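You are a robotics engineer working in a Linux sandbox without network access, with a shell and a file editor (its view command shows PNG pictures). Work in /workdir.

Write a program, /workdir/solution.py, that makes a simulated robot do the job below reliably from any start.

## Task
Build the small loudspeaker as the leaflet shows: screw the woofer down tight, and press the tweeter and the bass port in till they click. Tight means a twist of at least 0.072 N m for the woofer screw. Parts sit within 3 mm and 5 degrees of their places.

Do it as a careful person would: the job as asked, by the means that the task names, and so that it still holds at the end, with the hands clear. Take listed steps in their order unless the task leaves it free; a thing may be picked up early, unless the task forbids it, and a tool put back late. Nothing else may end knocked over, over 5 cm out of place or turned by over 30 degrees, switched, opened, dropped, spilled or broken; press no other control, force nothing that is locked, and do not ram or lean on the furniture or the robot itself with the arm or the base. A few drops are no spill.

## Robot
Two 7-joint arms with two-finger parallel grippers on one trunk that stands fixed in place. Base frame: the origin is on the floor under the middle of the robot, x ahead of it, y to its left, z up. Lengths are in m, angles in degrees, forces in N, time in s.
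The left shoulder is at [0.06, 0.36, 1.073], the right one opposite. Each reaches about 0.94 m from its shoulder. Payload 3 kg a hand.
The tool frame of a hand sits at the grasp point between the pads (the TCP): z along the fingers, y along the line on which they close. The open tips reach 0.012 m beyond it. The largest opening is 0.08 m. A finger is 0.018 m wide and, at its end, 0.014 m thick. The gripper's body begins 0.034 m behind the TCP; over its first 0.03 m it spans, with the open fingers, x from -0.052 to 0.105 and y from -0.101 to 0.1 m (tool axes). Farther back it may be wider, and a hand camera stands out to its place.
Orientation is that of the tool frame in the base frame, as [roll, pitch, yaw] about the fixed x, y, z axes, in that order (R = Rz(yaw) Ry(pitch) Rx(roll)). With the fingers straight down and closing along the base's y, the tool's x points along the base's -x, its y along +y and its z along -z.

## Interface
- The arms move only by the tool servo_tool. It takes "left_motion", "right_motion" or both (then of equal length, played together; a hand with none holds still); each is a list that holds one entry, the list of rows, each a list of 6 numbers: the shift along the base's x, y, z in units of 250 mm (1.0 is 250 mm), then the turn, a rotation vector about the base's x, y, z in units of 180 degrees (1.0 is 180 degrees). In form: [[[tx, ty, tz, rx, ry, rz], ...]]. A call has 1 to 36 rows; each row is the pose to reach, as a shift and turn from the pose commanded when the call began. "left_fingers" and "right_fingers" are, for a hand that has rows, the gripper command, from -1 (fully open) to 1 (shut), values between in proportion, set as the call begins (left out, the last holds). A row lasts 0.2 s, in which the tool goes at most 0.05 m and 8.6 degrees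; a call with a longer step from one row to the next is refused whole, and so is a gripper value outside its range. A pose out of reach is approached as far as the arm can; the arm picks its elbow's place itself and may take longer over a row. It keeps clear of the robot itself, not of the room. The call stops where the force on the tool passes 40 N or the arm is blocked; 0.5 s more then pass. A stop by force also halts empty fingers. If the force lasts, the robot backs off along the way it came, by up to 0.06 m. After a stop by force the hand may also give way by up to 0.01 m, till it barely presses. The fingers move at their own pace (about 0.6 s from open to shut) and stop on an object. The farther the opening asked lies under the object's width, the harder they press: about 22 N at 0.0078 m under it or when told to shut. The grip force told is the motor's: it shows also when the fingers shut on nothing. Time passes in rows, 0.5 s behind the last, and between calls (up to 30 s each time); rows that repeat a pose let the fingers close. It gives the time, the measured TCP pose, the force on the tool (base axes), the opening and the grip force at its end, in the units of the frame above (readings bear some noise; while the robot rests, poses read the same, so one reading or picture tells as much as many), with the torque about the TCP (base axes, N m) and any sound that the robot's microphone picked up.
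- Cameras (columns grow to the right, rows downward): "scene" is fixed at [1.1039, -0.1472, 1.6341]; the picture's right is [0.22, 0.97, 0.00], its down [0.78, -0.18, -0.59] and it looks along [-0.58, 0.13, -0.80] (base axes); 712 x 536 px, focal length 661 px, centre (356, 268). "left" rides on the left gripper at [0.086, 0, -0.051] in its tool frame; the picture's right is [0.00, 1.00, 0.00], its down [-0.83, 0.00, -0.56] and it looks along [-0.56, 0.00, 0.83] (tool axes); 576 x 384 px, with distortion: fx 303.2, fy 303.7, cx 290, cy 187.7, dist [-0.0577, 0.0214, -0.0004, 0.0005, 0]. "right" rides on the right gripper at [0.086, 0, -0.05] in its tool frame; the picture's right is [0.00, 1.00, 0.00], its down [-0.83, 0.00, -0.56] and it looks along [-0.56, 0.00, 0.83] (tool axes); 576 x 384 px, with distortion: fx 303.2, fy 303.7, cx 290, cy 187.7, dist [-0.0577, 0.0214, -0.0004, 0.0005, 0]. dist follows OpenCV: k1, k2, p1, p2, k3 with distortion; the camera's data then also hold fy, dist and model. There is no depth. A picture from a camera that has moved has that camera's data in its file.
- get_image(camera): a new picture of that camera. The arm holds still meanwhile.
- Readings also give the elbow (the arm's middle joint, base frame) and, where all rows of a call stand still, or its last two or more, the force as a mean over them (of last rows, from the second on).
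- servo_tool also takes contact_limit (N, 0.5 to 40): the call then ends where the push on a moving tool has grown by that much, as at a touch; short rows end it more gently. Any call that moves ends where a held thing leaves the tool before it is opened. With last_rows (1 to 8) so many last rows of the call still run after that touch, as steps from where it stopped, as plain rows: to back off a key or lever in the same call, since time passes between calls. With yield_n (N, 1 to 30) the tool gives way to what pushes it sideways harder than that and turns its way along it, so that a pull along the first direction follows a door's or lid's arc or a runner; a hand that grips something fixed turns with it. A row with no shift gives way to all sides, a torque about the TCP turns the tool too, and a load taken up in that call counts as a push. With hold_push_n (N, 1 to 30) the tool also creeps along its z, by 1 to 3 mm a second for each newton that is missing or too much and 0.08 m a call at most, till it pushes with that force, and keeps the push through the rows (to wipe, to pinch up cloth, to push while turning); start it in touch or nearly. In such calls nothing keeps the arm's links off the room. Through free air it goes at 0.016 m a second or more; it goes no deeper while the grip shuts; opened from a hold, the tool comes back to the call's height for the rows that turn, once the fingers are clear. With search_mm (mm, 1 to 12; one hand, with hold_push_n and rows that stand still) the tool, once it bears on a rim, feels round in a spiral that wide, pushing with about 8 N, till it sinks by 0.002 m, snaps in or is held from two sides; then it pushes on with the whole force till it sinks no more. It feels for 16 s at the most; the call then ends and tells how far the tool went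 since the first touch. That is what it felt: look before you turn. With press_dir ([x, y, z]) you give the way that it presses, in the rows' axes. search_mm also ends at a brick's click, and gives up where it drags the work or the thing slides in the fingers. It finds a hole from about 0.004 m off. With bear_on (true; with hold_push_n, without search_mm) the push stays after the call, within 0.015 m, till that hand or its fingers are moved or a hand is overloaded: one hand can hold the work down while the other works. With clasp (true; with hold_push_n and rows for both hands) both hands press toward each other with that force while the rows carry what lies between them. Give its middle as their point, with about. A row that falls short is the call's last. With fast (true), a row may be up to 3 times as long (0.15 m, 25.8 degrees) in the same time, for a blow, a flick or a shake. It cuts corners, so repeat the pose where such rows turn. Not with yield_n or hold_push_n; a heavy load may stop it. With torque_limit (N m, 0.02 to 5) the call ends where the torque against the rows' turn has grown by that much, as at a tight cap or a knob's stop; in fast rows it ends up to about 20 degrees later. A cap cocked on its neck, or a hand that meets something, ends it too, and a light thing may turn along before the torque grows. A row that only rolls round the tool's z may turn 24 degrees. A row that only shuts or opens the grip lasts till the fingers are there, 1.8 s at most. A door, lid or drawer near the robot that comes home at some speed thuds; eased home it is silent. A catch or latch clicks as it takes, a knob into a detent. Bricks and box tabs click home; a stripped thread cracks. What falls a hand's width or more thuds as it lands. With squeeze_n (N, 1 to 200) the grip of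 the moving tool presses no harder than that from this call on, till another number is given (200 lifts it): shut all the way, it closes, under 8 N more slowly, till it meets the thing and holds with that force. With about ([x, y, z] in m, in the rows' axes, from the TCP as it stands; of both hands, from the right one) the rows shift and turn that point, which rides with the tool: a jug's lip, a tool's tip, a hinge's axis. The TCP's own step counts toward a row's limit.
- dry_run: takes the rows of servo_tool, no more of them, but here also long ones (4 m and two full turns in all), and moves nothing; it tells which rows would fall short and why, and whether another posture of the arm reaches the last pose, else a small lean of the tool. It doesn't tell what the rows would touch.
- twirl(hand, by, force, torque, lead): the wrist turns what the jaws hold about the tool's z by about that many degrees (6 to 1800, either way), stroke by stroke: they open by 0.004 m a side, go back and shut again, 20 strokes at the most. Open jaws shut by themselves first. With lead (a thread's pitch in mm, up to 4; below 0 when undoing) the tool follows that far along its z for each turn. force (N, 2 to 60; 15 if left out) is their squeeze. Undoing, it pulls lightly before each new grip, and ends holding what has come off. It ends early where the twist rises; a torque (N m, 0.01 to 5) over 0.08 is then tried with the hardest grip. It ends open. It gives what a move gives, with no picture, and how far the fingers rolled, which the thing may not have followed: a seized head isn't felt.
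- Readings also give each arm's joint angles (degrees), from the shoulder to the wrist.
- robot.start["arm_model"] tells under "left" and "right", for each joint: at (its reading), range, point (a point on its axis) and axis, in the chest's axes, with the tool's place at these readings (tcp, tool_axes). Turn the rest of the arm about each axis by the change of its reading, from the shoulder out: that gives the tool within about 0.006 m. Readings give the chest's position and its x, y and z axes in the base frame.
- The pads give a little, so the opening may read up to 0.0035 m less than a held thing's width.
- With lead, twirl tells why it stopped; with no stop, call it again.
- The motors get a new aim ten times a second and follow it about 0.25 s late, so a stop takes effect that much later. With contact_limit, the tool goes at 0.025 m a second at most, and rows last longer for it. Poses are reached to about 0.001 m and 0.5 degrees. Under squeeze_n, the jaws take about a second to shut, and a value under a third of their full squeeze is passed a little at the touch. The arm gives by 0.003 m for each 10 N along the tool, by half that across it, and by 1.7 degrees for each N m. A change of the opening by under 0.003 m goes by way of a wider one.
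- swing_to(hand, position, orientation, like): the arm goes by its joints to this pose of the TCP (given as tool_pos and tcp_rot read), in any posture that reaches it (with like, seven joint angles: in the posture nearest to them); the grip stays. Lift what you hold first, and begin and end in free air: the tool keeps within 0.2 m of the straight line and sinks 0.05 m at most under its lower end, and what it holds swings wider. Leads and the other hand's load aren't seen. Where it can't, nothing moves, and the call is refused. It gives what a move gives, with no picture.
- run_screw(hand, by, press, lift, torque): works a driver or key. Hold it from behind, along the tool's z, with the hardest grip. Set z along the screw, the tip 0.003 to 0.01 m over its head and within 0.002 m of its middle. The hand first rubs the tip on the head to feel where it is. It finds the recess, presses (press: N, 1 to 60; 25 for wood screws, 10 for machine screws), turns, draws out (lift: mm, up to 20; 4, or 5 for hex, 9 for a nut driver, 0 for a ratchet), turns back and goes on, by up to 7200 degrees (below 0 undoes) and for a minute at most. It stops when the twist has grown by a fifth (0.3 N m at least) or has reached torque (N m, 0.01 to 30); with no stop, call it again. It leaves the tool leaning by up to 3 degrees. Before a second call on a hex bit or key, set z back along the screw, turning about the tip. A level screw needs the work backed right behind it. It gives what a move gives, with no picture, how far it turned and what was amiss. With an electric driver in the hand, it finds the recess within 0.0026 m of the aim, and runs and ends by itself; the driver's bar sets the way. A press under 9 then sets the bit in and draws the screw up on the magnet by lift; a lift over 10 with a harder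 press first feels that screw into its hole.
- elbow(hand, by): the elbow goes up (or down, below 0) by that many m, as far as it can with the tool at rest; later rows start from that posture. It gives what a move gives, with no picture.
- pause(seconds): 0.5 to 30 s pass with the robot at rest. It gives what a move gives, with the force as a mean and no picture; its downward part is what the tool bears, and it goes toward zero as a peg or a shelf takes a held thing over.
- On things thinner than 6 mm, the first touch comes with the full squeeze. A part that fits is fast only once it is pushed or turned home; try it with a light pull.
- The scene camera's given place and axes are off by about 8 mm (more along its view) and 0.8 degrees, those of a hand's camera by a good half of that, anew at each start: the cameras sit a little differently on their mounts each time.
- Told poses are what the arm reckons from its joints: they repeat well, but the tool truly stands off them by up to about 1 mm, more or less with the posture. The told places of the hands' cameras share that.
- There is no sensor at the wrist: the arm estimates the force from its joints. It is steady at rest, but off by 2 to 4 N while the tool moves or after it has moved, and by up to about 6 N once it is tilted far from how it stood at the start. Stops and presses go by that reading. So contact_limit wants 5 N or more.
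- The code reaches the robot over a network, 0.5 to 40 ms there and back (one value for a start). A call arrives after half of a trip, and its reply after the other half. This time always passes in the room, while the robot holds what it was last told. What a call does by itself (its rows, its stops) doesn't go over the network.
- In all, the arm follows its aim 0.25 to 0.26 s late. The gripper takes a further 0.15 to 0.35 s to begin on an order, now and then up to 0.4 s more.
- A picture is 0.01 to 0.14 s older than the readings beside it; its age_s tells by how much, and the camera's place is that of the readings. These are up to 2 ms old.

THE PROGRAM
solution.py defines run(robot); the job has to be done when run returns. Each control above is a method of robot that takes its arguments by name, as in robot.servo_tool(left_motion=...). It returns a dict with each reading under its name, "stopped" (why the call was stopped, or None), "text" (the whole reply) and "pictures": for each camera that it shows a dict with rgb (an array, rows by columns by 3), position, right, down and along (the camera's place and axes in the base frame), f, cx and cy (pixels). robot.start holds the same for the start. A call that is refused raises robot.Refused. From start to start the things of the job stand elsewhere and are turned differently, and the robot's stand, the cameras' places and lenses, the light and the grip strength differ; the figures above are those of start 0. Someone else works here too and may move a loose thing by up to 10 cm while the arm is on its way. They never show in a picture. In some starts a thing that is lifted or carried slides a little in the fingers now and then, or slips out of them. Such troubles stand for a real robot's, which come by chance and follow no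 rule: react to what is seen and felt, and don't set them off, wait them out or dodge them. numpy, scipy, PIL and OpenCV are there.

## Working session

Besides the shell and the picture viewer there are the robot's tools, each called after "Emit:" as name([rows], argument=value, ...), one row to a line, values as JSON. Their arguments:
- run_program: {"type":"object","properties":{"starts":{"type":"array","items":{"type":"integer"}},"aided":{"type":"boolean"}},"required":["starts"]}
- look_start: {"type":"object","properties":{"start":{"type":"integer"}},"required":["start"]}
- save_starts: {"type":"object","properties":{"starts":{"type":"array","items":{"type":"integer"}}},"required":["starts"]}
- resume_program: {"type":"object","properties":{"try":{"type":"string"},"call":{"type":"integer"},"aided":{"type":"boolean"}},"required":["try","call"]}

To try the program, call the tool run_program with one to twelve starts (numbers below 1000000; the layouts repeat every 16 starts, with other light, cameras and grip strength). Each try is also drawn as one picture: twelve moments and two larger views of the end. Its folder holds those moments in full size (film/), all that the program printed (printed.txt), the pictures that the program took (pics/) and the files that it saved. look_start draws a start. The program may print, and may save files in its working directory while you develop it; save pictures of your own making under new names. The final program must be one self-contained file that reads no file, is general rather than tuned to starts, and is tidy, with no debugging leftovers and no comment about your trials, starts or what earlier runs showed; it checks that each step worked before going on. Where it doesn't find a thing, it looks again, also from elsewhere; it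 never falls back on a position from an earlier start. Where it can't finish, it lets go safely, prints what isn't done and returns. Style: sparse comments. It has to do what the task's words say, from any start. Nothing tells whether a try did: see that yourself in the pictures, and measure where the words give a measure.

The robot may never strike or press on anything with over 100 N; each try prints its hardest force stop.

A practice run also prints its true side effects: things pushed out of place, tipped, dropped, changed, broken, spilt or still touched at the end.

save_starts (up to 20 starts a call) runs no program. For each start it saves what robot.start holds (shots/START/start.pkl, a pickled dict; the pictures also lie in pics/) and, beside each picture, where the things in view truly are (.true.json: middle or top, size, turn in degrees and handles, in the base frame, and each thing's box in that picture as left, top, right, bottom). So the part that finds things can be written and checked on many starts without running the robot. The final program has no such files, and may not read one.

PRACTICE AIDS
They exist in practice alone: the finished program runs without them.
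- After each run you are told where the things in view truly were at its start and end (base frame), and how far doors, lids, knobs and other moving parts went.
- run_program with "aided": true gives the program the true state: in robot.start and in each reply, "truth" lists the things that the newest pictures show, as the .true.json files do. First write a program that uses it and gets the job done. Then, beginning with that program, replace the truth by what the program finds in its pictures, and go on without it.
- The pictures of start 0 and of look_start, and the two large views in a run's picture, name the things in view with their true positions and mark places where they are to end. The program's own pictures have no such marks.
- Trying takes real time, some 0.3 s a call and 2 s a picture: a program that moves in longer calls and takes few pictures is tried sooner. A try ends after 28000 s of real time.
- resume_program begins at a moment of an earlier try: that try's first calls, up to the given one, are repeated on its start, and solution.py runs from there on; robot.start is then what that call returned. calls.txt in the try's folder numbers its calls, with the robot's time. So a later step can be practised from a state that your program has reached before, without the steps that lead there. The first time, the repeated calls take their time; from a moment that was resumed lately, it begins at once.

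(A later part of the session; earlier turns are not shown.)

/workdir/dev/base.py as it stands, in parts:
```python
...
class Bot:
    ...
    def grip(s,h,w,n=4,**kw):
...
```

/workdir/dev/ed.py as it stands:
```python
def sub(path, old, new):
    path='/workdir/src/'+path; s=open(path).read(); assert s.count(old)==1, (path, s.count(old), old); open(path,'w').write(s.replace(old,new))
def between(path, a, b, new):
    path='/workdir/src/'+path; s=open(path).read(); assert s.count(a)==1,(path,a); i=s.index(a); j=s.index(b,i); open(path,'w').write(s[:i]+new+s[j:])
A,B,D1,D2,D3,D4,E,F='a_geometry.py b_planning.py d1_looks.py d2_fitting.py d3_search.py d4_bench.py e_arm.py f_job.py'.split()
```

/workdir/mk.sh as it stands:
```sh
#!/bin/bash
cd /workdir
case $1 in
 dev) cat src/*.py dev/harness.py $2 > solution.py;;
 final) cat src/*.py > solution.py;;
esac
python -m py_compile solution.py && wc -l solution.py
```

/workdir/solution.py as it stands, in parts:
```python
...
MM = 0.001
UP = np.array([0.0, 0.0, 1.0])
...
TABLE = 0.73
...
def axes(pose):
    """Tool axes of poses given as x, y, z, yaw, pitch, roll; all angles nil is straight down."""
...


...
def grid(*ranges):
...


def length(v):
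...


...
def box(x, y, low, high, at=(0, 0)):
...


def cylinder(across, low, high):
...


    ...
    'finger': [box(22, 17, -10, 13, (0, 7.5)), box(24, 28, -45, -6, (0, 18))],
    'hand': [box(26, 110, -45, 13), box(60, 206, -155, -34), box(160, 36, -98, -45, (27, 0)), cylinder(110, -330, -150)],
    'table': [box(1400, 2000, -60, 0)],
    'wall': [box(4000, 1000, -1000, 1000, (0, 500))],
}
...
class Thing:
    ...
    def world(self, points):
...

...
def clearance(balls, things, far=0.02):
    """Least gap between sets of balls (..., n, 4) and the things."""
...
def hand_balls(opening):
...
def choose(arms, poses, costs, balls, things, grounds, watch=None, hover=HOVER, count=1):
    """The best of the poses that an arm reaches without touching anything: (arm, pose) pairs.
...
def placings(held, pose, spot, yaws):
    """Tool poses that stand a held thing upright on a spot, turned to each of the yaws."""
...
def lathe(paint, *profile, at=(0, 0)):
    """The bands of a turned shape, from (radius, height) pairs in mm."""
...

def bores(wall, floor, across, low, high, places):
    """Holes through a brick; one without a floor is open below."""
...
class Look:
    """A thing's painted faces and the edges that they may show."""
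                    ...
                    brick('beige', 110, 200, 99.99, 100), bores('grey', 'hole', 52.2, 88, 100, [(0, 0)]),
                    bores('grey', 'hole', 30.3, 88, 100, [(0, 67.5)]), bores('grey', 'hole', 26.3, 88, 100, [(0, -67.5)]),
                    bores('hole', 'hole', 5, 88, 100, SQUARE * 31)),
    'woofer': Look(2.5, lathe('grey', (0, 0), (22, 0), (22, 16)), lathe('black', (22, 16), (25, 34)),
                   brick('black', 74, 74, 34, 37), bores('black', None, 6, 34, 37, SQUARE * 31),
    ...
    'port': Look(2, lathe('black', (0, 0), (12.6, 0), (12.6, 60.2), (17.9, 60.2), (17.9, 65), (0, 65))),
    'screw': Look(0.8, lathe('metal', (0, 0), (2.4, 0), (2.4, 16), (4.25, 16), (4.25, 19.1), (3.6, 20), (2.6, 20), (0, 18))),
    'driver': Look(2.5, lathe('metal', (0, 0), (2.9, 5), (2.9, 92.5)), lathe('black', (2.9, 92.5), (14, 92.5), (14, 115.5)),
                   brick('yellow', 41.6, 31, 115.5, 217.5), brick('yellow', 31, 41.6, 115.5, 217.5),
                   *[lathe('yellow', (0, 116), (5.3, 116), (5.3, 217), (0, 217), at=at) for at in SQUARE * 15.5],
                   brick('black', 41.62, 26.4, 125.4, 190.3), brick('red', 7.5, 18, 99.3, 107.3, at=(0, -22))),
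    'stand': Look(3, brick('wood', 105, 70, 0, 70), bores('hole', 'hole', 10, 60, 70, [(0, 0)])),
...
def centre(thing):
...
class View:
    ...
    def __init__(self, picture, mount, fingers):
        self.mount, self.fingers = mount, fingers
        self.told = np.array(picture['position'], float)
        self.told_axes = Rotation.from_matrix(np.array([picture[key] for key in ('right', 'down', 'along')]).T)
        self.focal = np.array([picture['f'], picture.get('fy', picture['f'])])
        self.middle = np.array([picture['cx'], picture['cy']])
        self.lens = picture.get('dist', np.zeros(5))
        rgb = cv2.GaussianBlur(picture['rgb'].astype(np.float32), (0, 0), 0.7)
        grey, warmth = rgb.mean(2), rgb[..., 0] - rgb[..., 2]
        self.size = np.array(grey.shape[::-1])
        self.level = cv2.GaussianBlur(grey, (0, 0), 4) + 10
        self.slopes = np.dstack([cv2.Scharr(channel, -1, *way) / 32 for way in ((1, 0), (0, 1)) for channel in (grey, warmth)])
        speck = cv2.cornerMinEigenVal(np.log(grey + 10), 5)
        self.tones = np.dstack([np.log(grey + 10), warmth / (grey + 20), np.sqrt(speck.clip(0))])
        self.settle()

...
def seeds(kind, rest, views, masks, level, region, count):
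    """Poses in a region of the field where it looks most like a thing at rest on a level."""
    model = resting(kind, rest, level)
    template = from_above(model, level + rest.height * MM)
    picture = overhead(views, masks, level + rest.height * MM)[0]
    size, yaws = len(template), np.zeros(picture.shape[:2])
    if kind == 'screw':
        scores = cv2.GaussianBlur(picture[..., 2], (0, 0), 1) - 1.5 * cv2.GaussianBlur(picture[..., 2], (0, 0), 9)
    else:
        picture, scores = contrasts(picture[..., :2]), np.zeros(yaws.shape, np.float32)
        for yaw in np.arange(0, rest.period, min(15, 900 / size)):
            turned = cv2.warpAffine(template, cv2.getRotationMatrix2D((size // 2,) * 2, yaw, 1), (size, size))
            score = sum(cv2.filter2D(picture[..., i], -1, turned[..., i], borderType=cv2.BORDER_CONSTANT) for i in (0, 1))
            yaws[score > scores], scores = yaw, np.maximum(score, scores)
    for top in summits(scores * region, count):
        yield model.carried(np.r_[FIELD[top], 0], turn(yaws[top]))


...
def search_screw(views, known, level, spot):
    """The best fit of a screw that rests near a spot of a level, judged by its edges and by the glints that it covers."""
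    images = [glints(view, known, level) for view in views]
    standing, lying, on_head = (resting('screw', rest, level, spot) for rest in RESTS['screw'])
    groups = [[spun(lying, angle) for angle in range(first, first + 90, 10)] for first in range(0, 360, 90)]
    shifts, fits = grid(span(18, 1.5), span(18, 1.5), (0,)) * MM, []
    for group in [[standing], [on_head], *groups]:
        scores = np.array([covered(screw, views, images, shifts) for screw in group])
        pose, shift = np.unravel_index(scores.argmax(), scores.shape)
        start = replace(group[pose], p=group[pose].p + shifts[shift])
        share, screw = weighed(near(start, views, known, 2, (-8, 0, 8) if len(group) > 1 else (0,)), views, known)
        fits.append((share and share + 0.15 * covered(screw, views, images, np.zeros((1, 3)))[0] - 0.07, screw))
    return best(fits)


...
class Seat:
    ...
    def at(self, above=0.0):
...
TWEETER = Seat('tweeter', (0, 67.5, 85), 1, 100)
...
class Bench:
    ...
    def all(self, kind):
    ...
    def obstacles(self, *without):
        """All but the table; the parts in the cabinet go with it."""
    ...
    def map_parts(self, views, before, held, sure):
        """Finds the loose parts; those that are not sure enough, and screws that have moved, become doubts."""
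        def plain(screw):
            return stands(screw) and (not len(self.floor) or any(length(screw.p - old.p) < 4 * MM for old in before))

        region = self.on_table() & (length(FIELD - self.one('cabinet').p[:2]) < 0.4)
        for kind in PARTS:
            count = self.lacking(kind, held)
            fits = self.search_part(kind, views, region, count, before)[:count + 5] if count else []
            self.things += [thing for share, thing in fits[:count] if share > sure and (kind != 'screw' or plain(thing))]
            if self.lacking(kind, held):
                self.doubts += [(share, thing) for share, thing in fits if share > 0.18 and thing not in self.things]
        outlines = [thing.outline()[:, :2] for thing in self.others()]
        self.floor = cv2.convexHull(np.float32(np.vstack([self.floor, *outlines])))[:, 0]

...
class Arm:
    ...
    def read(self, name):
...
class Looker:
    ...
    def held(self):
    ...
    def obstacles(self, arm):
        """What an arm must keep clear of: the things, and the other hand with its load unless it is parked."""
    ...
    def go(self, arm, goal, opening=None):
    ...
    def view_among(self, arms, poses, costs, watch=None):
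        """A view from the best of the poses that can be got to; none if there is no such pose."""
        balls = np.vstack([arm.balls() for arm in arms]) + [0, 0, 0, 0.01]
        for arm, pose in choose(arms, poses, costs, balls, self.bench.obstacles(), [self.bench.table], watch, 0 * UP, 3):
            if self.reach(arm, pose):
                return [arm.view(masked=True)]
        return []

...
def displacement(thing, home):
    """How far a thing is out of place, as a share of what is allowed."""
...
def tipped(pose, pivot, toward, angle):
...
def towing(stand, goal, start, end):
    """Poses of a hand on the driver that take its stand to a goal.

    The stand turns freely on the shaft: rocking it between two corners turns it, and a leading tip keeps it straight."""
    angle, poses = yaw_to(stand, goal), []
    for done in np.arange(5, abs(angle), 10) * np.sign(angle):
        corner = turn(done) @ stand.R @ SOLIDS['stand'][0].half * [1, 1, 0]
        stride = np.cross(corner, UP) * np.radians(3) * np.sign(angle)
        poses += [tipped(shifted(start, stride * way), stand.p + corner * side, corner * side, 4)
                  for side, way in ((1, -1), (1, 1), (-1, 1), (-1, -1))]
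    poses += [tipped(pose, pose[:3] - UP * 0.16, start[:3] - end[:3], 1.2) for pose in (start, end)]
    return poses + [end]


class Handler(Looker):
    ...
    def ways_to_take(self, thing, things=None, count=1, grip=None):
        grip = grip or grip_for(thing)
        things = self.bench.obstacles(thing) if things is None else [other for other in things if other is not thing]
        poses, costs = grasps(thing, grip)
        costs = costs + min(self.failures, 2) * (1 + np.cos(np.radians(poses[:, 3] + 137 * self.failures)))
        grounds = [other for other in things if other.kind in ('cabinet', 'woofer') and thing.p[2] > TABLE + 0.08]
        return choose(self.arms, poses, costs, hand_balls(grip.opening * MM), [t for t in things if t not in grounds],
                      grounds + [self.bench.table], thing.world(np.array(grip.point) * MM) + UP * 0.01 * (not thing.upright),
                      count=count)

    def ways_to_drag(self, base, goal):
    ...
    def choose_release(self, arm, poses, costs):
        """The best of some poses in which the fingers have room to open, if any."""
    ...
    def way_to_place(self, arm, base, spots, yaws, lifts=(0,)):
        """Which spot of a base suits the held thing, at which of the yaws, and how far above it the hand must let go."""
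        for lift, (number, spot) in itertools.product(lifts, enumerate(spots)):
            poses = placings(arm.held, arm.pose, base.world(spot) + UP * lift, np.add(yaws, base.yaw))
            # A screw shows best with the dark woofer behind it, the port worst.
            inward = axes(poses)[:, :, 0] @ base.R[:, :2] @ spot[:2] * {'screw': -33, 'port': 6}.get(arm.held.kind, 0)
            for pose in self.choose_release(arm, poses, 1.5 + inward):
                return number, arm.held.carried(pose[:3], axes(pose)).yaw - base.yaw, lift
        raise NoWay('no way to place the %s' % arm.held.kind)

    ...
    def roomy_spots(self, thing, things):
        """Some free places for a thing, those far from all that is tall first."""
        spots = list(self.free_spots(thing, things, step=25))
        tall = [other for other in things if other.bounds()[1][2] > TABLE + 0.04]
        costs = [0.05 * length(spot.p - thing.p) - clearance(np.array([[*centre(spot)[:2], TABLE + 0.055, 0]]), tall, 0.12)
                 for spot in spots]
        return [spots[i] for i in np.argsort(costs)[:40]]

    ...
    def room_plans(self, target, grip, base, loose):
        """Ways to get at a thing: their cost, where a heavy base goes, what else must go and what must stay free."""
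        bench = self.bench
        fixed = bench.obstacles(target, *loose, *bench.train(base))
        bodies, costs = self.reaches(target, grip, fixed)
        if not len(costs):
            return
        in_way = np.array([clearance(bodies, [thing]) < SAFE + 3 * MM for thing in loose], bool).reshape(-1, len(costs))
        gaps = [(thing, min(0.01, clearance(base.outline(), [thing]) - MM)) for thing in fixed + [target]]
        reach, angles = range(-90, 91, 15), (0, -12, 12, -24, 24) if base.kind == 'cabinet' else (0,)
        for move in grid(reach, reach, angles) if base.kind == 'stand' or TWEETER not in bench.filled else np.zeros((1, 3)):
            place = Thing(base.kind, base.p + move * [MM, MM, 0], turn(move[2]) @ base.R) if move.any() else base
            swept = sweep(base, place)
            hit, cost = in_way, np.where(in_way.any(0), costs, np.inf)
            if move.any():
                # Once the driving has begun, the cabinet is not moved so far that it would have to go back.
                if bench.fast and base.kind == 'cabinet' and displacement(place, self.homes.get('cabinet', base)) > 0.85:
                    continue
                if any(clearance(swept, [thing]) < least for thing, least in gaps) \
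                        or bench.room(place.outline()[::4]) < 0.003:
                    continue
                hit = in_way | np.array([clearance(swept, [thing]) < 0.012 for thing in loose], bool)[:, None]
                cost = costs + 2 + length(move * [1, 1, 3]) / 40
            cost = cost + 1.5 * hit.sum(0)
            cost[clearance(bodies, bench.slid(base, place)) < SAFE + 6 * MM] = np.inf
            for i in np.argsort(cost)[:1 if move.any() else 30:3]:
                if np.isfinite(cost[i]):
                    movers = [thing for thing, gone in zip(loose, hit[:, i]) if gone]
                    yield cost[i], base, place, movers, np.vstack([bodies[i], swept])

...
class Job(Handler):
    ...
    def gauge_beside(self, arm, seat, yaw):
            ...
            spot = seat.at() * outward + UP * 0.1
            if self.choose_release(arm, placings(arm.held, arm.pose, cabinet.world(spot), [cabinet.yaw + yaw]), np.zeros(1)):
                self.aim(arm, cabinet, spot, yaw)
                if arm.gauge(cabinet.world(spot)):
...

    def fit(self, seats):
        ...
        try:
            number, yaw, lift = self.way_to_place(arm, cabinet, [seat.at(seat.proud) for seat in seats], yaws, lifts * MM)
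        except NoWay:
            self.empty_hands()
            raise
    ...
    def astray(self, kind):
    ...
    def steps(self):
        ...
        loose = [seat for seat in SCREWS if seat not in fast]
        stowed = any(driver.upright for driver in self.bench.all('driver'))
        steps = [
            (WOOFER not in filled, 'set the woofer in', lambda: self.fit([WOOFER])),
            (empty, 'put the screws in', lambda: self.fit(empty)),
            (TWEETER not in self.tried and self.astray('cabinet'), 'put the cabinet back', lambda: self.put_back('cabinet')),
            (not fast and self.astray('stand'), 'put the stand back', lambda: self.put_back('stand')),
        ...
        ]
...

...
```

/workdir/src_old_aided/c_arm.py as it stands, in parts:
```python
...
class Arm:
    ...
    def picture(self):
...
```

```bash
cd /workdir/dev; cat > e_tmp.py <<'EOF'
from ed import *
sub(A,"""    'hand': [box(26, 110, -45, 13), box(60, 206, -155, -34), box(160, 36, -98, -45, (27, 0)), cylinder(110, -330, -150)],
""","""    'hand': [box(26, 110, -45, 13), box(60, 206, -155, -34), box(160, 36, -98, -45, (27, 0)),
             cylinder(110, -330, -150)],
""")
sub(D1,"""                    bores('grey', 'hole', 30.3, 88, 100, [(0, 67.5)]), bores('grey', 'hole', 26.3, 88, 100, [(0, -67.5)]),
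""","""                    bores('grey', 'hole', 30.3, 88, 100, [(0, 67.5)]),
                    bores('grey', 'hole', 26.3, 88, 100, [(0, -67.5)]),
""")
sub(D1,"""    'screw': Look(0.8, lathe('metal', (0, 0), (2.4, 0), (2.4, 16), (4.25, 16), (4.25, 19.1), (3.6, 20), (2.6, 20), (0, 18))),
    'driver': Look(2.5, lathe('metal', (0, 0), (2.9, 5), (2.9, 92.5)), lathe('black', (2.9, 92.5), (14, 92.5), (14, 115.5)),
""","""    'screw': Look(0.8, lathe('metal', (0, 0), (2.4, 0), (2.4, 16), (4.25, 16), (4.25, 19.1), (3.6, 20), (2.6, 20),
                             (0, 18))),
    'driver': Look(2.5, lathe('metal', (0, 0), (2.9, 5), (2.9, 92.5)),
                   lathe('black', (2.9, 92.5), (14, 92.5), (14, 115.5)),
""")
sub(D2,"""        self.slopes = np.dstack([cv2.Scharr(channel, -1, *way) / 32 for way in ((1, 0), (0, 1)) for channel in (grey, warmth)])
""","""        self.slopes = np.dstack([cv2.Scharr(channel, -1, *way) / 32
                                 for way in ((1, 0), (0, 1)) for channel in (grey, warmth)])
""")
sub(D3,"""            score = sum(cv2.filter2D(picture[..., i], -1, turned[..., i], borderType=cv2.BORDER_CONSTANT) for i in (0, 1))
""","""            score = sum(cv2.filter2D(picture[..., i], -1, turned[..., i], borderType=cv2.BORDER_CONSTANT)
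                        for i in (0, 1))
""")
sub(D3,'''    """The best fit of a screw that rests near a spot of a level, judged by its edges and by the glints that it covers."""''','''    """The best fit of a screw that rests near a spot of a level, judged by its edges and the glints it covers."""''')
sub(D4,"""            self.things += [thing for share, thing in fits[:count] if share > sure and (kind != 'screw' or plain(thing))]
""","""            self.things += [thing for share, thing in fits[:count]
                            if share > sure and (kind != 'screw' or plain(thing))]
""")
sub(F,"""        for arm, pose in choose(arms, poses, costs, balls, self.bench.obstacles(), [self.bench.table], watch, 0 * UP, 3):
""","""        things, grounds = self.bench.obstacles(), [self.bench.table]
        for arm, pose in choose(arms, poses, costs, balls, things, grounds, watch, hover=0 * UP, count=3):
""")
sub(F,"""    poses += [tipped(pose, pose[:3] - UP * 0.16""","""    poses += [tipped(pose, pose[:3] - UP * 0.16""")
sub(F,"""    The stand turns freely on the shaft: rocking it between two corners turns it, and a leading tip keeps it straight.\"\"\"""","""    The stand turns freely on the shaft: rocking it between two corners turns it; a leading tip keeps it straight.\"\"\"""")
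sub(F,"""        return choose(self.arms, poses, costs, hand_balls(grip.opening * MM), [t for t in things if t not in grounds],
                      grounds + [self.bench.table], thing.world(np.array(grip.point) * MM) + UP * 0.01 * (not thing.upright),
                      count=count)
""","""        watch = thing.world(np.array(grip.point) * MM) + UP * 0.01 * (not thing.upright)
        return choose(self.arms, poses, costs, hand_balls(grip.opening * MM), [t for t in things if t not in grounds],
                      grounds + [self.bench.table], watch, count=count)
""")
sub(F,"""            inward = axes(poses)[:, :, 0] @ base.R[:, :2] @ spot[:2] * {'screw': -33, 'port': 6}.get(arm.held.kind, 0)
            for pose in self.choose_release(arm, poses, 1.5 + inward):
""","""            outward = axes(poses)[:, :, 0] @ base.R[:, :2] @ spot[:2]
            costs = 1.5 + outward * {'screw': -33, 'port': 6}.get(arm.held.kind, 0)
            for pose in self.choose_release(arm, poses, costs):
""")
sub(F,'''        """Which spot of a base suits the held thing, at which of the yaws, and how far above it the hand must let go."""''','''        """Which spot of a base suits the held thing, at which of the yaws, and how far above it to let go."""''')
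sub(F,"""        costs = [0.05 * length(spot.p - thing.p) - clearance(np.array([[*centre(spot)[:2], TABLE + 0.055, 0]]), tall, 0.12)
                 for spot in spots]
""","""        costs = [0.05 * length(spot.p - thing.p)
                 - clearance(np.array([[*centre(spot)[:2], TABLE + 0.055, 0]]), tall, 0.12) for spot in spots]
""")
sub(F,"""        for move in grid(reach, reach, angles) if base.kind == 'stand' or TWEETER not in bench.filled else np.zeros((1, 3)):
""","""        has_handle = base.kind == 'stand' or TWEETER not in bench.filled
        for move in grid(reach, reach, angles) if has_handle else np.zeros((1, 3)):
""")
sub(F,"""                # Once the driving has begun, the cabinet is not moved so far that it would have to go back.
                if bench.fast and base.kind == 'cabinet' and displacement(place, self.homes.get('cabinet', base)) > 0.85:
""","""                # Once the driving has begun, the cabinet is not moved so far that it would have to go back.
                if bench.fast and base.kind == 'cabinet' and displacement(place, self.homes['cabinet']) > 0.85:
""")
sub(F,"""            if self.choose_release(arm, placings(arm.held, arm.pose, cabinet.world(spot), [cabinet.yaw + yaw]), np.zeros(1)):
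""","""            poses = placings(arm.held, arm.pose, cabinet.world(spot), [cabinet.yaw + yaw])
            if self.choose_release(arm, poses, np.zeros(1)):
""")
sub(F,"""        try:
            number, yaw, lift = self.way_to_place(arm, cabinet, [seat.at(seat.proud) for seat in seats], yaws, lifts * MM)
""","""        spots = [seat.at(seat.proud) for seat in seats]
        try:
            number, yaw, lift = self.way_to_place(arm, cabinet, spots, yaws, lifts * MM)
""")
sub(F,"""        stowed = any(driver.upright for driver in self.bench.all('driver'))
""","""        stowed = any(driver.upright for driver in self.bench.all('driver'))
        movable = TWEETER not in self.tried
""")
sub(F,"(TWEETER not in self.tried and self.astray('cabinet'), 'put","(movable and self.astray('cabinet'), 'put")
# homes['cabinet'] may have been given up in put_back
sub(F,"""                if bench.fast and base.kind == 'cabinet' and displacement(place, self.homes['cabinet']) > 0.85:
                    continue
""","""                if bench.fast and base.kind == 'cabinet' and displacement(place, home) > 0.85:
                    continue
""")
sub(F,"""        bench = self.bench
        fixed = bench.obstacles(target, *loose""","""        bench, home = self.bench, self.homes.get(base.kind, base)
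        fixed = bench.obstacles(target, *loose""")
EOF
python e_tmp.py; cd ..; awk 'length>120 {print FILENAME": "FNR": "length": "$0}' src/*.py; ./mk.sh final; python -m pyflakes solution.py 2>&1 | head; cd dev; python fake.py 5 12
```

```text
2267 solution.py
python3.13: No module named pyflakes
== 5 r:woof [136, 0, 0] l:scre [88, 25, 0] l:driv [-16, 0, 0] l:scre [-133, 25, 0] l:port [25, 10, 0] l:scre [-188, 35, 0] l:cabi [1, 0, 0] l:scre [88, 15, 0] l:cabi [1, 0, 0] l:driv [-16, 0, 0] l:driv [-16, 0, 0] STEADY right [-89.  65.  -0.] [  5.  35.  22. 118.  91.  47.  31.] r:twee [-12, -5, 0] l:port [-30, 10, 0] The loudspeaker is built.
   calls 233 time 16 {}
== 12 l:woof [-6, 0, 0] l:scre [0, -5, 0] r:scre [-16, -10, 0] r:scre [172, 30, 0] l:port [-42, 0, 0] l:scre [84, 40, 0] l:driv [-13, 0, 0] STEADY right [-90.  65.   0.] [  0.  30.  13. 126.  86.  57.  29.] r:twee [-17, 0, 0] r:port [-10, -5, 0] The loudspeaker is built.
   calls 194 time 14 {}
```

```bash
cd /workdir; python - <<'EOF'
import ast,re,collections
s=open('solution.py').read(); t=ast.parse(s)
names=collections.Counter(re.findall(r'[A-Za-z_]\w*',s))
for n in ast.walk(t):
    if isinstance(n,(ast.FunctionDef,ast.ClassDef)) and names[n.name]<2: print('unused',n.name)
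    if isinstance(n,ast.Name) and isinstance(n.ctx,ast.Store) and names[n.id]<2: print('unused var',n.id,n.lineno)
    if isinstance(n,ast.FunctionDef):
        src=ast.get_source_segment(s,n); c=collections.Counter(re.findall(r'[A-Za-z_]\w*',src))
        for a in n.args.args:
            if c[a.arg]<2 and a.arg!='self': print('unused arg',n.name,a.arg)
        for m in ast.walk(n):
            if isinstance(m,ast.Name) and isinstance(m.ctx,ast.Store) and c[m.id]<2 and m.id!='_': print('unused local',n.name,m.id)
EOF
grep -n "#" solution.py | grep -v "# ----"; grep -n "print\|open(\|truth" solution.py
```

```text
unused run
unused __len__
200:# Balls round the forearm: how far to the side of the wrist and back from it, and their radius (mm).
285:# For only shifting a fallen part, at whatever angle; its width is then not known.
292:# A last resort, since a screw that is gripped askew shifts in the fingers.
326:        # A head that lies level with the groove across the pads may stick in it.
336:        # A screw can be turned in the fingers later, most easily if it points away from the camera.
433:# Brightness and warmth (red less blue); metal may show as anything.
919:    # A fallen thing may lean on another; a screw on the table would then rather be fitted to its shadow.
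1418:# Where a camera stands beside the cabinet, and the hand's yaw and pitch there.
1690:            # With the fingers ajar, a push down strips a screw's head off the pad.
1708:            # A screw shows best with the dark woofer behind it, the port worst.
1717:        # From lower down, the port's black foot would not show against its hole.
1739:        # A picture tells least about the distance along the line of sight.
1814:        # Closing the fingers has turned it square to them.
1876:                # Once the driving has begun, the cabinet is not moved so far that it would have to go back.
1919:TIGHT = 0.072  # N m
1920:WRIST_GIVE = 1.7  # degrees for each N m
2009:            # Stood upright on the table, it can be taken properly.
2062:        # The driver is planned for a little nearer to this hand than it will be.
125:        """Points round its footprint, a little above the table, as balls."""
2228:            print('Setback: %s.' % trouble)
2263:        print('Not done: %s.' % '; '.join(undone) if undone else 'The loudspeaker is built.')
```

Emit:
run_program(starts=[300,301,302,303,304,305,306,307,308,309], aided=false)

```text
start 300: the program ran to its end; ended at 669 s after 354 calls; force stops 2, the hardest at 40 N; side effects: none; picture: runs/080_start300/film.png
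truly, at the start (base frame, m): loudspeaker cabinet middle [0.555, -0.012, 0.78], turned 0.0 degrees; woofer middle [0.426, -0.016, 0.753], turned 24.0 degrees; woofer screw middle [0.478, -0.149, 0.74], turned -128.0 degrees; woofer screw middle [0.642, 0.115, 0.74], turned -150.0 degrees; woofer screw middle [0.8, -0.043, 0.74], turned 134.0 degrees; woofer screw middle [0.559, 0.108, 0.74], turned 54.0 degrees; tweeter middle [0.387, 0.088, 0.742], turned 83.0 degrees; bass port middle [0.493, 0.128, 0.762], turned 168.0 degrees; loudspeaker leaflet middle [0.591, 0.319, 0.863], turned -7.0 degrees; electric cross screwdriver middle [0.725, 0.089, 0.889], turned -13.0 degrees; way bar (green end pushed in: it drives in; red: o middle [0.724, 0.085, 0.838], slid to 0.005 (shut -0.005, open 0.005); cross screwdriver middle [0.732, -0.09, 0.745], turned -4.0 degrees; electric cross screwdriver shaft middle [0.725, 0.09, 0.785], turned to -0.0 degrees (shut 0.0, open 360.0); woofer screw block middle [0.715, -0.027, 0.742], turned 0.0 degrees; yellow screwdriver block middle [0.726, 0.09, 0.765], turned -13.0 degrees
truly, at the end (base frame, m): loudspeaker cabinet middle [0.555, -0.012, 0.78], turned 0.0 degrees; woofer middle [0.555, -0.013, 0.819], turned 90.0 degrees; woofer screw middle [0.524, 0.019, 0.827], turned 102.0 degrees; woofer screw middle [0.586, 0.019, 0.827], turned -13.0 degrees; woofer screw middle [0.586, -0.043, 0.827], turned 148.0 degrees; woofer screw middle [0.524, -0.043, 0.827], turned 134.0 degrees; tweeter middle [0.555, 0.055, 0.827], turned 173.0 degrees; bass port middle [0.555, -0.079, 0.803], turned -12.0 degrees
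truly, parts that move: way bar (green end pushed in: it drives in; red: o slides from -5 (shut) to 5 (open) mm: 5 at the start, 5 to 5 on the way, 5 at the end; electric cross screwdriver shaft turns from 0 (shut) to 360 (open) degrees: -0 at the start, -9937.3 to -0 on the way, -9937.3 at the end
The loudspeaker is built.

start 301: the program ran to its end; ended at 1387 s after 661 calls; force stops 1, the hardest at 40 N; side effects: none; picture: runs/080_start301/film.png
truly, at the start (base frame, m): loudspeaker cabinet middle [0.554, 0.062, 0.78], turned 5.0 degrees; woofer middle [0.423, 0.268, 0.753], turned -90.0 degrees; woofer screw middle [0.349, 0.063, 0.74], turned 15.0 degrees; woofer screw middle [0.643, 0.216, 0.74], turned -87.0 degrees; woofer screw middle [0.453, 0.177, 0.74], turned 145.0 degrees; woofer screw middle [0.789, 0.109, 0.74], turned -176.0 degrees; tweeter middle [0.54, 0.252, 0.742], turned -108.0 degrees; bass port middle [0.433, 0.113, 0.762], turned 84.0 degrees; loudspeaker leaflet middle [0.57, 0.45, 0.863], turned -4.0 degrees; electric cross screwdriver middle [0.732, 0.188, 0.889], turned -21.0 degrees; way bar (green end pushed in: it drives in; red: o middle [0.73, 0.184, 0.838], slid to 0.005 (shut -0.005, open 0.005); electric cross screwdriver shaft middle [0.732, 0.189, 0.785], turned to -0.0 degrees (shut 0.0, open 360.0); yellow screwdriver block middle [0.732, 0.189, 0.765], turned -21.0 degrees
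truly, at the end (base frame, m): loudspeaker cabinet middle [0.554, 0.062, 0.78], turned 5.0 degrees; woofer middle [0.554, 0.062, 0.819], turned -85.0 degrees; woofer screw middle [0.582, 0.096, 0.832], turned 151.0 degrees; woofer screw middle [0.52, 0.09, 0.832], turned -178.0 degrees; woofer screw middle [0.588, 0.034, 0.832], turned -98.0 degrees; tweeter middle [0.54, 0.252, 0.742], turned -108.0 degrees; bass port middle [0.433, 0.113, 0.762], turned 84.0 degrees
truly, parts that move: way bar (green end pushed in: it drives in; red: o slides from -5 (shut) to 5 (open) mm: 5 at the start, 5 to 5 on the way, 5 at the end; electric cross screwdriver shaft turns from 0 (shut) to 360 (open) degrees: -0 at the start, -0 to -0 on the way, -0 at the end
Setback: the woofer left the fingers.
Setback: the woofer left the fingers.
Setback: the screw left the fingers.
Setback: the screw is not in its place.
Setback: no room to take the screw.
Setback: the fingers missed the screw.
Setback: the screw is not in sight.
Setback: the screw is not in sight.
Setback: the screw is not in sight.
Setback: the screw is not in sight.
Setback: the screw is not in sight.
Not done: put the screws in; drive the screws; check the screws; set the tweeter in; press the tweeter home; set the bass port in; press the bass port home.

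start 302: the program ran to its end; ended at 774 s after 401 calls; force stops 0; side effects: none; picture: runs/080_start302/film.png
truly, at the start (base frame, m): loudspeaker cabinet middle [0.556, -0.029, 0.78], turned 4.0 degrees; woofer middle [0.431, -0.102, 0.753], turned -7.0 degrees; woofer screw middle [0.823, 0.057, 0.74], turned 76.0 degrees; woofer screw middle [0.478, 0.179, 0.74], turned 78.0 degrees; woofer screw middle [0.458, 0.038, 0.74], turned 48.0 degrees; woofer screw middle [0.653, -0.137, 0.74], turned 107.0 degrees; tweeter middle [0.425, 0.127, 0.742], turned 35.0 degrees; bass port middle [0.582, 0.125, 0.762], turned -133.0 degrees; electric cross screwdriver middle [0.72, 0.115, 0.889], turned -4.0 degrees; loudspeaker leaflet middle [0.592, 0.331, 0.863], turned 6.0 degrees; way bar (green end pushed in: it drives in; red: o middle [0.72, 0.111, 0.838], slid to 0.005 (shut -0.005, open 0.005); cross screwdriver middle [0.753, -0.081, 0.745], turned 2.0 degrees; woofer screw block middle [0.715, -0.027, 0.742], turned 0.0 degrees; electric cross screwdriver shaft middle [0.72, 0.116, 0.785], turned to -0.0 degrees (shut 0.0, open 360.0); yellow screwdriver block middle [0.72, 0.116, 0.765], turned -4.0 degrees; driver valve middle [0.899, -0.092, 0.786], turned -115.0 degrees
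truly, at the end (base frame, m): loudspeaker cabinet middle [0.556, -0.03, 0.78], turned 4.0 degrees; woofer middle [0.555, -0.03, 0.819], turned 4.0 degrees; woofer screw middle [0.527, -0.063, 0.827], turned 11.0 degrees; woofer screw middle [0.522, -0.001, 0.827], turned -162.0 degrees; woofer screw middle [0.584, 0.004, 0.827], turned 177.0 degrees; woofer screw middle [0.589, -0.058, 0.827], turned 38.0 degrees; tweeter middle [0.55, 0.037, 0.827], turned 100.0 degrees; bass port middle [0.561, -0.096, 0.803], turned -128.0 degrees
truly, parts that move: way bar (green end pushed in: it drives in; red: o slides from -5 (shut) to 5 (open) mm: 5 at the start, 5 to 5 on the way, 5 at the end; electric cross screwdriver shaft turns from 0 (shut) to 360 (open) degrees: -0 at the start, -10245.4 to -0 on the way, -10245.4 at the end
Setback: the screw is not in its place.
The loudspeaker is built.

start 303: the program ran to its end; ended at 699 s after 389 calls; force stops 0; side effects: none; picture: runs/080_start303/film.png
truly, at the start (base frame, m): loudspeaker cabinet middle [0.551, 0.005, 0.78], turned 0.0 degrees; woofer middle [0.411, 0.013, 0.753], turned 33.0 degrees; woofer screw middle [0.825, 0.045, 0.74], turned -161.0 degrees; woofer screw middle [0.6, 0.146, 0.74], turned -3.0 degrees; woofer screw middle [0.54, 0.161, 0.74], turned -84.0 degrees; woofer screw middle [0.742, 0.017, 0.74], turned -9.0 degrees; tweeter middle [0.496, 0.198, 0.742], turned -89.0 degrees; bass port middle [0.409, -0.091, 0.762], turned 62.0 degrees; loudspeaker leaflet middle [0.612, 0.35, 0.863], turned -1.0 degrees; electric cross screwdriver middle [0.732, 0.117, 0.889], turned -6.0 degrees; way bar (green end pushed in: it drives in; red: o middle [0.732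, 0.112, 0.838], slid to 0.005 (shut -0.005, open 0.005); cross screwdriver middle [0.729, -0.118, 0.745], turned 2.0 degrees; electric cross screwdriver shaft middle [0.732, 0.117, 0.785], turned to -0.0 degrees (shut 0.0, open 360.0); yellow screwdriver block middle [0.732, 0.118, 0.765], turned -6.0 degrees; woofer screw block middle [0.715, -0.027, 0.742], turned 0.0 degrees; driver valve middle [0.899, -0.092, 0.786], turned -115.0 degrees
truly, at the end (base frame, m): loudspeaker cabinet middle [0.55, 0.005, 0.78], turned 0.0 degrees; woofer middle [0.55, 0.005, 0.819], turned 0.0 degrees; woofer screw middle [0.581, -0.026, 0.827], turned -159.0 degrees; woofer screw middle [0.519, 0.036, 0.827], turned 115.0 degrees; woofer screw middle [0.519, -0.026, 0.827], turned -21.0 degrees; woofer screw middle [0.581, 0.036, 0.827], turned 41.0 degrees; tweeter middle [0.55, 0.072, 0.827], turned -104.0 degrees; bass port middle [0.55, -0.062, 0.803], turned -29.0 degrees
truly, parts that move: way bar (green end pushed in: it drives in; red: o slides from -5 (shut) to 5 (open) mm: 5 at the start, 5 to 5 on the way, 5 at the end; electric cross screwdriver shaft turns from 0 (shut) to 360 (open) degrees: -0 at the start, -10717 to -0 on the way, -10717 at the end
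The loudspeaker is built.

start 304: the program ran to its end; ended at 732 s after 391 calls; force stops 4, the hardest at 40 N; side effects: none; picture: runs/080_start304/film.png
truly, at the start (base frame, m): loudspeaker cabinet middle [0.555, -0.012, 0.78], turned 0.0 degrees; woofer middle [0.404, -0.02, 0.753], turned 114.0 degrees; woofer screw middle [0.566, -0.139, 0.74], turned 154.0 degrees; woofer screw middle [0.489, 0.136, 0.74], turned -74.0 degrees; woofer screw middle [0.629, 0.003, 0.74], turned 1.0 degrees; tweeter middle [0.394, 0.14, 0.742], turned 108.0 degrees; bass port middle [0.421, 0.076, 0.762], turned 168.0 degrees; loudspeaker leaflet middle [0.674, 0.306, 0.863], turned 15.0 degrees; electric cross screwdriver middle [0.764, 0.071, 0.889], turned 26.0 degrees; way bar (green end pushed in: it drives in; red: o middle [0.767, 0.066, 0.838], slid to 0.005 (shut -0.005, open 0.005); electric cross screwdriver shaft middle [0.764, 0.071, 0.785], turned to -0.0 degrees (shut 0.0, open 360.0); yellow screwdriver block middle [0.764, 0.071, 0.765], turned 26.0 degrees; cross screwdriver middle [0.756, -0.103, 0.745], turned 2.0 degrees; woofer screw block middle [0.715, -0.027, 0.742], turned 0.0 degrees; power valve middle [0.899, 0.068, 0.804], turned -75.0 degrees; driver valve middle [0.899, -0.092, 0.786], turned -115.0 degrees
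truly, at the end (base frame, m): loudspeaker cabinet middle [0.529, -0.013, 0.78], turned 1.0 degrees; woofer middle [0.528, -0.013, 0.819], turned -178.0 degrees; woofer screw middle [0.56, -0.043, 0.827], turned 97.0 degrees; woofer screw middle [0.559, 0.019, 0.827], turned -123.0 degrees; woofer screw middle [0.498, -0.044, 0.827], turned -120.0 degrees; tweeter middle [0.527, 0.054, 0.827], turned -161.0 degrees; bass port middle [0.53, -0.08, 0.803], turned 154.0 degrees
truly, parts that move: way bar (green end pushed in: it drives in; red: o slides from -5 (shut) to 5 (open) mm: 5 at the start, 5 to 5 on the way, 5 at the end; electric cross screwdriver shaft turns from 0 (shut) to 360 (open) degrees: -0 at the start, -10158.2 to -0 on the way, -10158.2 at the end
Setback: no free way for the right arm.
The loudspeaker is built.

start 305: the program ran to its end; ended at 856 s after 444 calls; force stops 0; side effects: none; picture: runs/080_start305/film.png
truly, at the start (base frame, m): loudspeaker cabinet middle [0.555, -0.012, 0.78], turned 0.0 degrees; woofer middle [0.42, 0.03, 0.753], turned -175.0 degrees; woofer screw middle [0.341, -0.01, 0.74], turned -177.0 degrees; woofer screw middle [0.631, 0.127, 0.74], turned -6.0 degrees; woofer screw middle [0.843, -0.062, 0.74], turned 62.0 degrees; woofer screw middle [0.719, -0.137, 0.74], turned -67.0 degrees; tweeter middle [0.52, 0.165, 0.742], turned -166.0 degrees; bass port middle [0.384, -0.053, 0.762], turned -177.0 degrees; electric cross screwdriver middle [0.722, 0.127, 0.889], turned -9.0 degrees; way bar (green end pushed in: it drives in; red: o middle [0.721, 0.123, 0.838], slid to 0.005 (shut -0.005, open 0.005); loudspeaker leaflet middle [0.633, 0.342, 0.863], turned 4.0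 degrees; electric cross screwdriver shaft middle [0.722, 0.128, 0.785], turned to -0.0 degrees (shut 0.0, open 360.0); yellow screwdriver block middle [0.722, 0.128, 0.765], turned -9.0 degrees; cross screwdriver middle [0.74, -0.1, 0.745], turned 0.0 degrees; woofer screw block middle [0.715, -0.027, 0.742], turned 0.0 degrees; driver valve middle [0.899, -0.092, 0.786], turned -115.0 degrees
truly, at the end (base frame, m): loudspeaker cabinet middle [0.555, -0.012, 0.78], turned 0.0 degrees; woofer middle [0.554, -0.012, 0.819], turned 90.0 degrees; woofer screw middle [0.524, -0.043, 0.827], turned 79.0 degrees; woofer screw middle [0.524, 0.019, 0.827], turned -170.0 degrees; woofer screw middle [0.586, 0.019, 0.827], turned -141.0 degrees; woofer screw middle [0.586, -0.043, 0.827], turned -114.0 degrees; tweeter middle [0.555, 0.055, 0.827], turned 179.0 degrees; bass port middle [0.554, -0.079, 0.803], turned 93.0 degrees
truly, parts that move: way bar (green end pushed in: it drives in; red: o slides from -5 (shut) to 5 (open) mm: 5 at the start, 5 to 5 on the way, 5 at the end; electric cross screwdriver shaft turns from 0 (shut) to 360 (open) degrees: -0 at the start, -9930.7 to -0 on the way, -9930.7 at the end
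Setback: the woofer left the fingers.
Setback: the screw left the fingers.
The loudspeaker is built.

start 306: the program ran to its end; ended at 1296 s after 676 calls; force stops 2, the hardest at 40 N; side effects: none; picture: runs/080_start306/film.png
truly, at the start (base frame, m): loudspeaker cabinet middle [0.555, -0.012, 0.78], turned 0.0 degrees; woofer middle [0.407, 0.024, 0.753], turned -15.0 degrees; woofer screw middle [0.602, -0.134, 0.74], turned -101.0 degrees; woofer screw middle [0.513, 0.121, 0.74], turned -165.0 degrees; woofer screw middle [0.64, 0.066, 0.74], turned 26.0 degrees; woofer screw middle [0.809, -0.039, 0.74], turned 111.0 degrees; tweeter middle [0.415, 0.197, 0.742], turned -67.0 degrees; bass port middle [0.458, -0.108, 0.762], turned -94.0 degrees; electric cross screwdriver middle [0.659, 0.146, 0.889], turned -7.0 degrees; loudspeaker leaflet middle [0.567, 0.363, 0.863], turned 4.0 degrees; way bar (green end pushed in: it drives in; red: o middle [0.658, 0.141, 0.838], slid to 0.005 (shut -0.005, open 0.005); electric cross screwdriver shaft middle [0.659, 0.147, 0.785], turned to -0.0 degrees (shut 0.0, open 360.0); yellow screwdriver block middle [0.659, 0.147, 0.765], turned -7.0 degrees; cross screwdriver middle [0.733, -0.095, 0.745], turned -6.0 degrees; woofer screw block middle [0.715, -0.027, 0.742], turned 0.0 degrees
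truly, at the end (base frame, m): loudspeaker cabinet middle [0.555, -0.012, 0.78], turned 0.0 degrees; woofer middle [0.555, -0.012, 0.819], turned -90.0 degrees; woofer screw middle [0.524, -0.043, 0.827], turned 110.0 degrees; woofer screw middle [0.524, 0.019, 0.827], turned 94.0 degrees; woofer screw middle [0.586, 0.019, 0.827], turned 154.0 degrees; woofer screw middle [0.586, -0.043, 0.827], turned 168.0 degrees; tweeter middle [0.555, 0.055, 0.827], turned -45.0 degrees; bass port middle [0.555, -0.079, 0.803], turned 21.0 degrees; electric cross screwdriver middle [0.65, 0.154, 0.889], turned -9.0 degrees
truly, parts that move: way bar (green end pushed in: it drives in; red: o slides from -5 (shut) to 5 (open) mm: 5 at the start, 5 to 5 on the way, 5 at the end; electric cross screwdriver shaft turns from 0 (shut) to 360 (open) degrees: -0 at the start, -10050.2 to 0.1 on the way, -10050.2 at the end
Setback: the screw is not in its place.
Setback: the screw left the fingers.
Setback: the screw left the fingers.
Setback: the tweeter is not where it was seen.
The loudspeaker is built.

start 307: the program ran to its end; ended at 767 s after 448 calls; force stops 0; side effects: none; picture: runs/080_start307/film.png
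truly, at the start (base frame, m): loudspeaker cabinet middle [0.527, -0.002, 0.78], turned 3.0 degrees; woofer middle [0.538, 0.168, 0.753], turned -91.0 degrees; woofer screw middle [0.365, -0.05, 0.74], turned 75.0 degrees; woofer screw middle [0.61, 0.133, 0.74], turned -167.0 degrees; woofer screw middle [0.607, -0.142, 0.74], turned 38.0 degrees; woofer screw middle [0.628, 0.029, 0.74], turned 100.0 degrees; bass port middle [0.389, -0.006, 0.762], turned 173.0 degrees; loudspeaker leaflet middle [0.576, 0.328, 0.863], turned 2.0 degrees; electric cross screwdriver middle [0.717, 0.112, 0.889], turned -17.0 degrees; way bar (green end pushed in: it drives in; red: o middle [0.715, 0.108, 0.838], slid to 0.005 (shut -0.005, open 0.005); electric cross screwdriver shaft middle [0.717, 0.113, 0.785], turned to -0.0 degrees (shut 0.0, open 360.0); cross screwdriver middle [0.74, -0.1, 0.745], turned -11.0 degrees; yellow screwdriver block middle [0.717, 0.113, 0.765], turned -17.0 degrees; woofer screw block middle [0.715, -0.027, 0.742], turned 0.0 degrees; driver valve middle [0.899, -0.092, 0.786], turned -115.0 degrees; power valve middle [0.899, 0.068, 0.804], turned -75.0 degrees
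truly, at the end (base frame, m): loudspeaker cabinet middle [0.526, -0.003, 0.78], turned 3.0 degrees; woofer middle [0.526, -0.003, 0.819], turned -85.0 degrees; woofer screw middle [0.493, 0.026, 0.827], turned -121.0 degrees; woofer screw middle [0.555, 0.03, 0.827], turned -152.0 degrees; woofer screw middle [0.497, -0.036, 0.827], turned 131.0 degrees; woofer screw middle [0.559, -0.032, 0.827], turned -125.0 degrees; tweeter middle [0.522, 0.064, 0.827], turned -120.0 degrees; bass port middle [0.53, -0.07, 0.803], turned 101.0 degrees
truly, parts that move: way bar (green end pushed in: it drives in; red: o slides from -5 (shut) to 5 (open) mm: 5 at the start, 5 to 5 on the way, 5 at the end; electric cross screwdriver shaft turns from 0 (shut) to 360 (open) degrees: -0 at the start, -10292.2 to -0 on the way, -10292.2 at the end
The loudspeaker is built.

start 308: the program ran to its end; ended at 743 s after 439 calls; force stops 0; side effects: none; picture: runs/080_start308/film.png
truly, at the start (base frame, m): loudspeaker cabinet middle [0.555, -0.012, 0.78], turned 0.0 degrees; woofer middle [0.429, -0.017, 0.753], turned -84.0 degrees; woofer screw middle [0.447, 0.144, 0.74], turned 47.0 degrees; woofer screw middle [0.596, 0.128, 0.74], turned 179.0 degrees; woofer screw middle [0.545, -0.137, 0.74], turned -87.0 degrees; woofer screw middle [0.811, -0.063, 0.74], turned 147.0 degrees; tweeter middle [0.374, -0.115, 0.742], turned -115.0 degrees; bass port middle [0.396, 0.127, 0.762], turned -122.0 degrees; electric cross screwdriver middle [0.741, 0.073, 0.889], turned 23.0 degrees; loudspeaker leaflet middle [0.621, 0.322, 0.863], turned 14.0 degrees; way bar (green end pushed in: it drives in; red: o middle [0.743, 0.069, 0.838], slid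 to 0.005 (shut -0.005, open 0.005); electric cross screwdriver shaft middle [0.741, 0.074, 0.785], turned to -0.0 degrees (shut 0.0, open 360.0); cross screwdriver middle [0.74, -0.1, 0.745], turned 0.0 degrees; yellow screwdriver block middle [0.741, 0.074, 0.765], turned 23.0 degrees; woofer screw block middle [0.715, -0.027, 0.742], turned 0.0 degrees; power valve middle [0.899, 0.068, 0.804], turned -75.0 degrees
truly, at the end (base frame, m): loudspeaker cabinet middle [0.555, -0.012, 0.78], turned 0.0 degrees; woofer middle [0.554, -0.013, 0.819], turned -90.0 degrees; woofer screw middle [0.524, 0.018, 0.827], turned -176.0 degrees; woofer screw middle [0.586, 0.019, 0.827], turned 46.0 degrees; woofer screw middle [0.524, -0.044, 0.827], turned -87.0 degrees; woofer screw middle [0.586, -0.043, 0.827], turned -171.0 degrees; tweeter middle [0.555, 0.055, 0.827], turned 49.0 degrees; bass port middle [0.555, -0.079, 0.803], turned -151.0 degrees
truly, parts that move: way bar (green end pushed in: it drives in; red: o slides from -5 (shut) to 5 (open) mm: 5 at the start, 5 to 5 on the way, 5 at the end; electric cross screwdriver shaft turns from 0 (shut) to 360 (open) degrees: -0 at the start, -11131.7 to -0 on the way, -11131.7 at the end
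The loudspeaker is built.

start 309: the program ran to its end; ended at 922 s after 480 calls; force stops 2, the hardest at 40 N; side effects: none; picture: runs/080_start309/film.png
truly, at the start (base frame, m): loudspeaker cabinet middle [0.555, 0.096, 0.78], turned 1.0 degrees; woofer middle [0.4, 0.014, 0.753], turned 36.0 degrees; woofer screw middle [0.789, 0.166, 0.74], turned 147.0 degrees; woofer screw middle [0.469, 0.103, 0.74], turned -138.0 degrees; woofer screw middle [0.664, 0.109, 0.74], turned 28.0 degrees; woofer screw middle [0.552, 0.251, 0.74], turned -162.0 degrees; tweeter middle [0.438, 0.205, 0.742], turned -2.0 degrees; bass port middle [0.418, 0.106, 0.762], turned -75.0 degrees; loudspeaker leaflet middle [0.577, 0.401, 0.863], turned 5.0 degrees; electric cross screwdriver middle [0.689, 0.186, 0.889], turned -16.0 degrees; way bar (green end pushed in: it drives in; red: o middle [0.688, 0.182, 0.838], slid to 0.005 (shut -0.005, open 0.005); electric cross screwdriver shaft middle [0.689, 0.187, 0.785], turned to -0.0 degrees (shut 0.0, open 360.0); yellow screwdriver block middle [0.69, 0.187, 0.765], turned -16.0 degrees
truly, at the end (base frame, m): loudspeaker cabinet middle [0.554, 0.097, 0.78], turned 1.0 degrees; woofer middle [0.554, 0.097, 0.819], turned 2.0 degrees; woofer screw middle [0.523, 0.127, 0.827], turned -78.0 degrees; woofer screw middle [0.524, 0.065, 0.827], turned 118.0 degrees; woofer screw middle [0.585, 0.128, 0.827], turned 3.0 degrees; woofer screw middle [0.586, 0.066, 0.827], turned -132.0 degrees; tweeter middle [0.553, 0.164, 0.827], turned 31.0 degrees; bass port middle [0.555, 0.03, 0.803], turned -135.0 degrees
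truly, parts that move: way bar (green end pushed in: it drives in; red: o slides from -5 (shut) to 5 (open) mm: 5 at the start, 5 to 5 on the way, 5 at the end; electric cross screwdriver shaft turns from 0 (shut) to 360 (open) degrees: -0 at the start, -10430 to -0 on the way, -10430 at the end
Setback: the screw left the fingers.
The loudspeaker is built.
```

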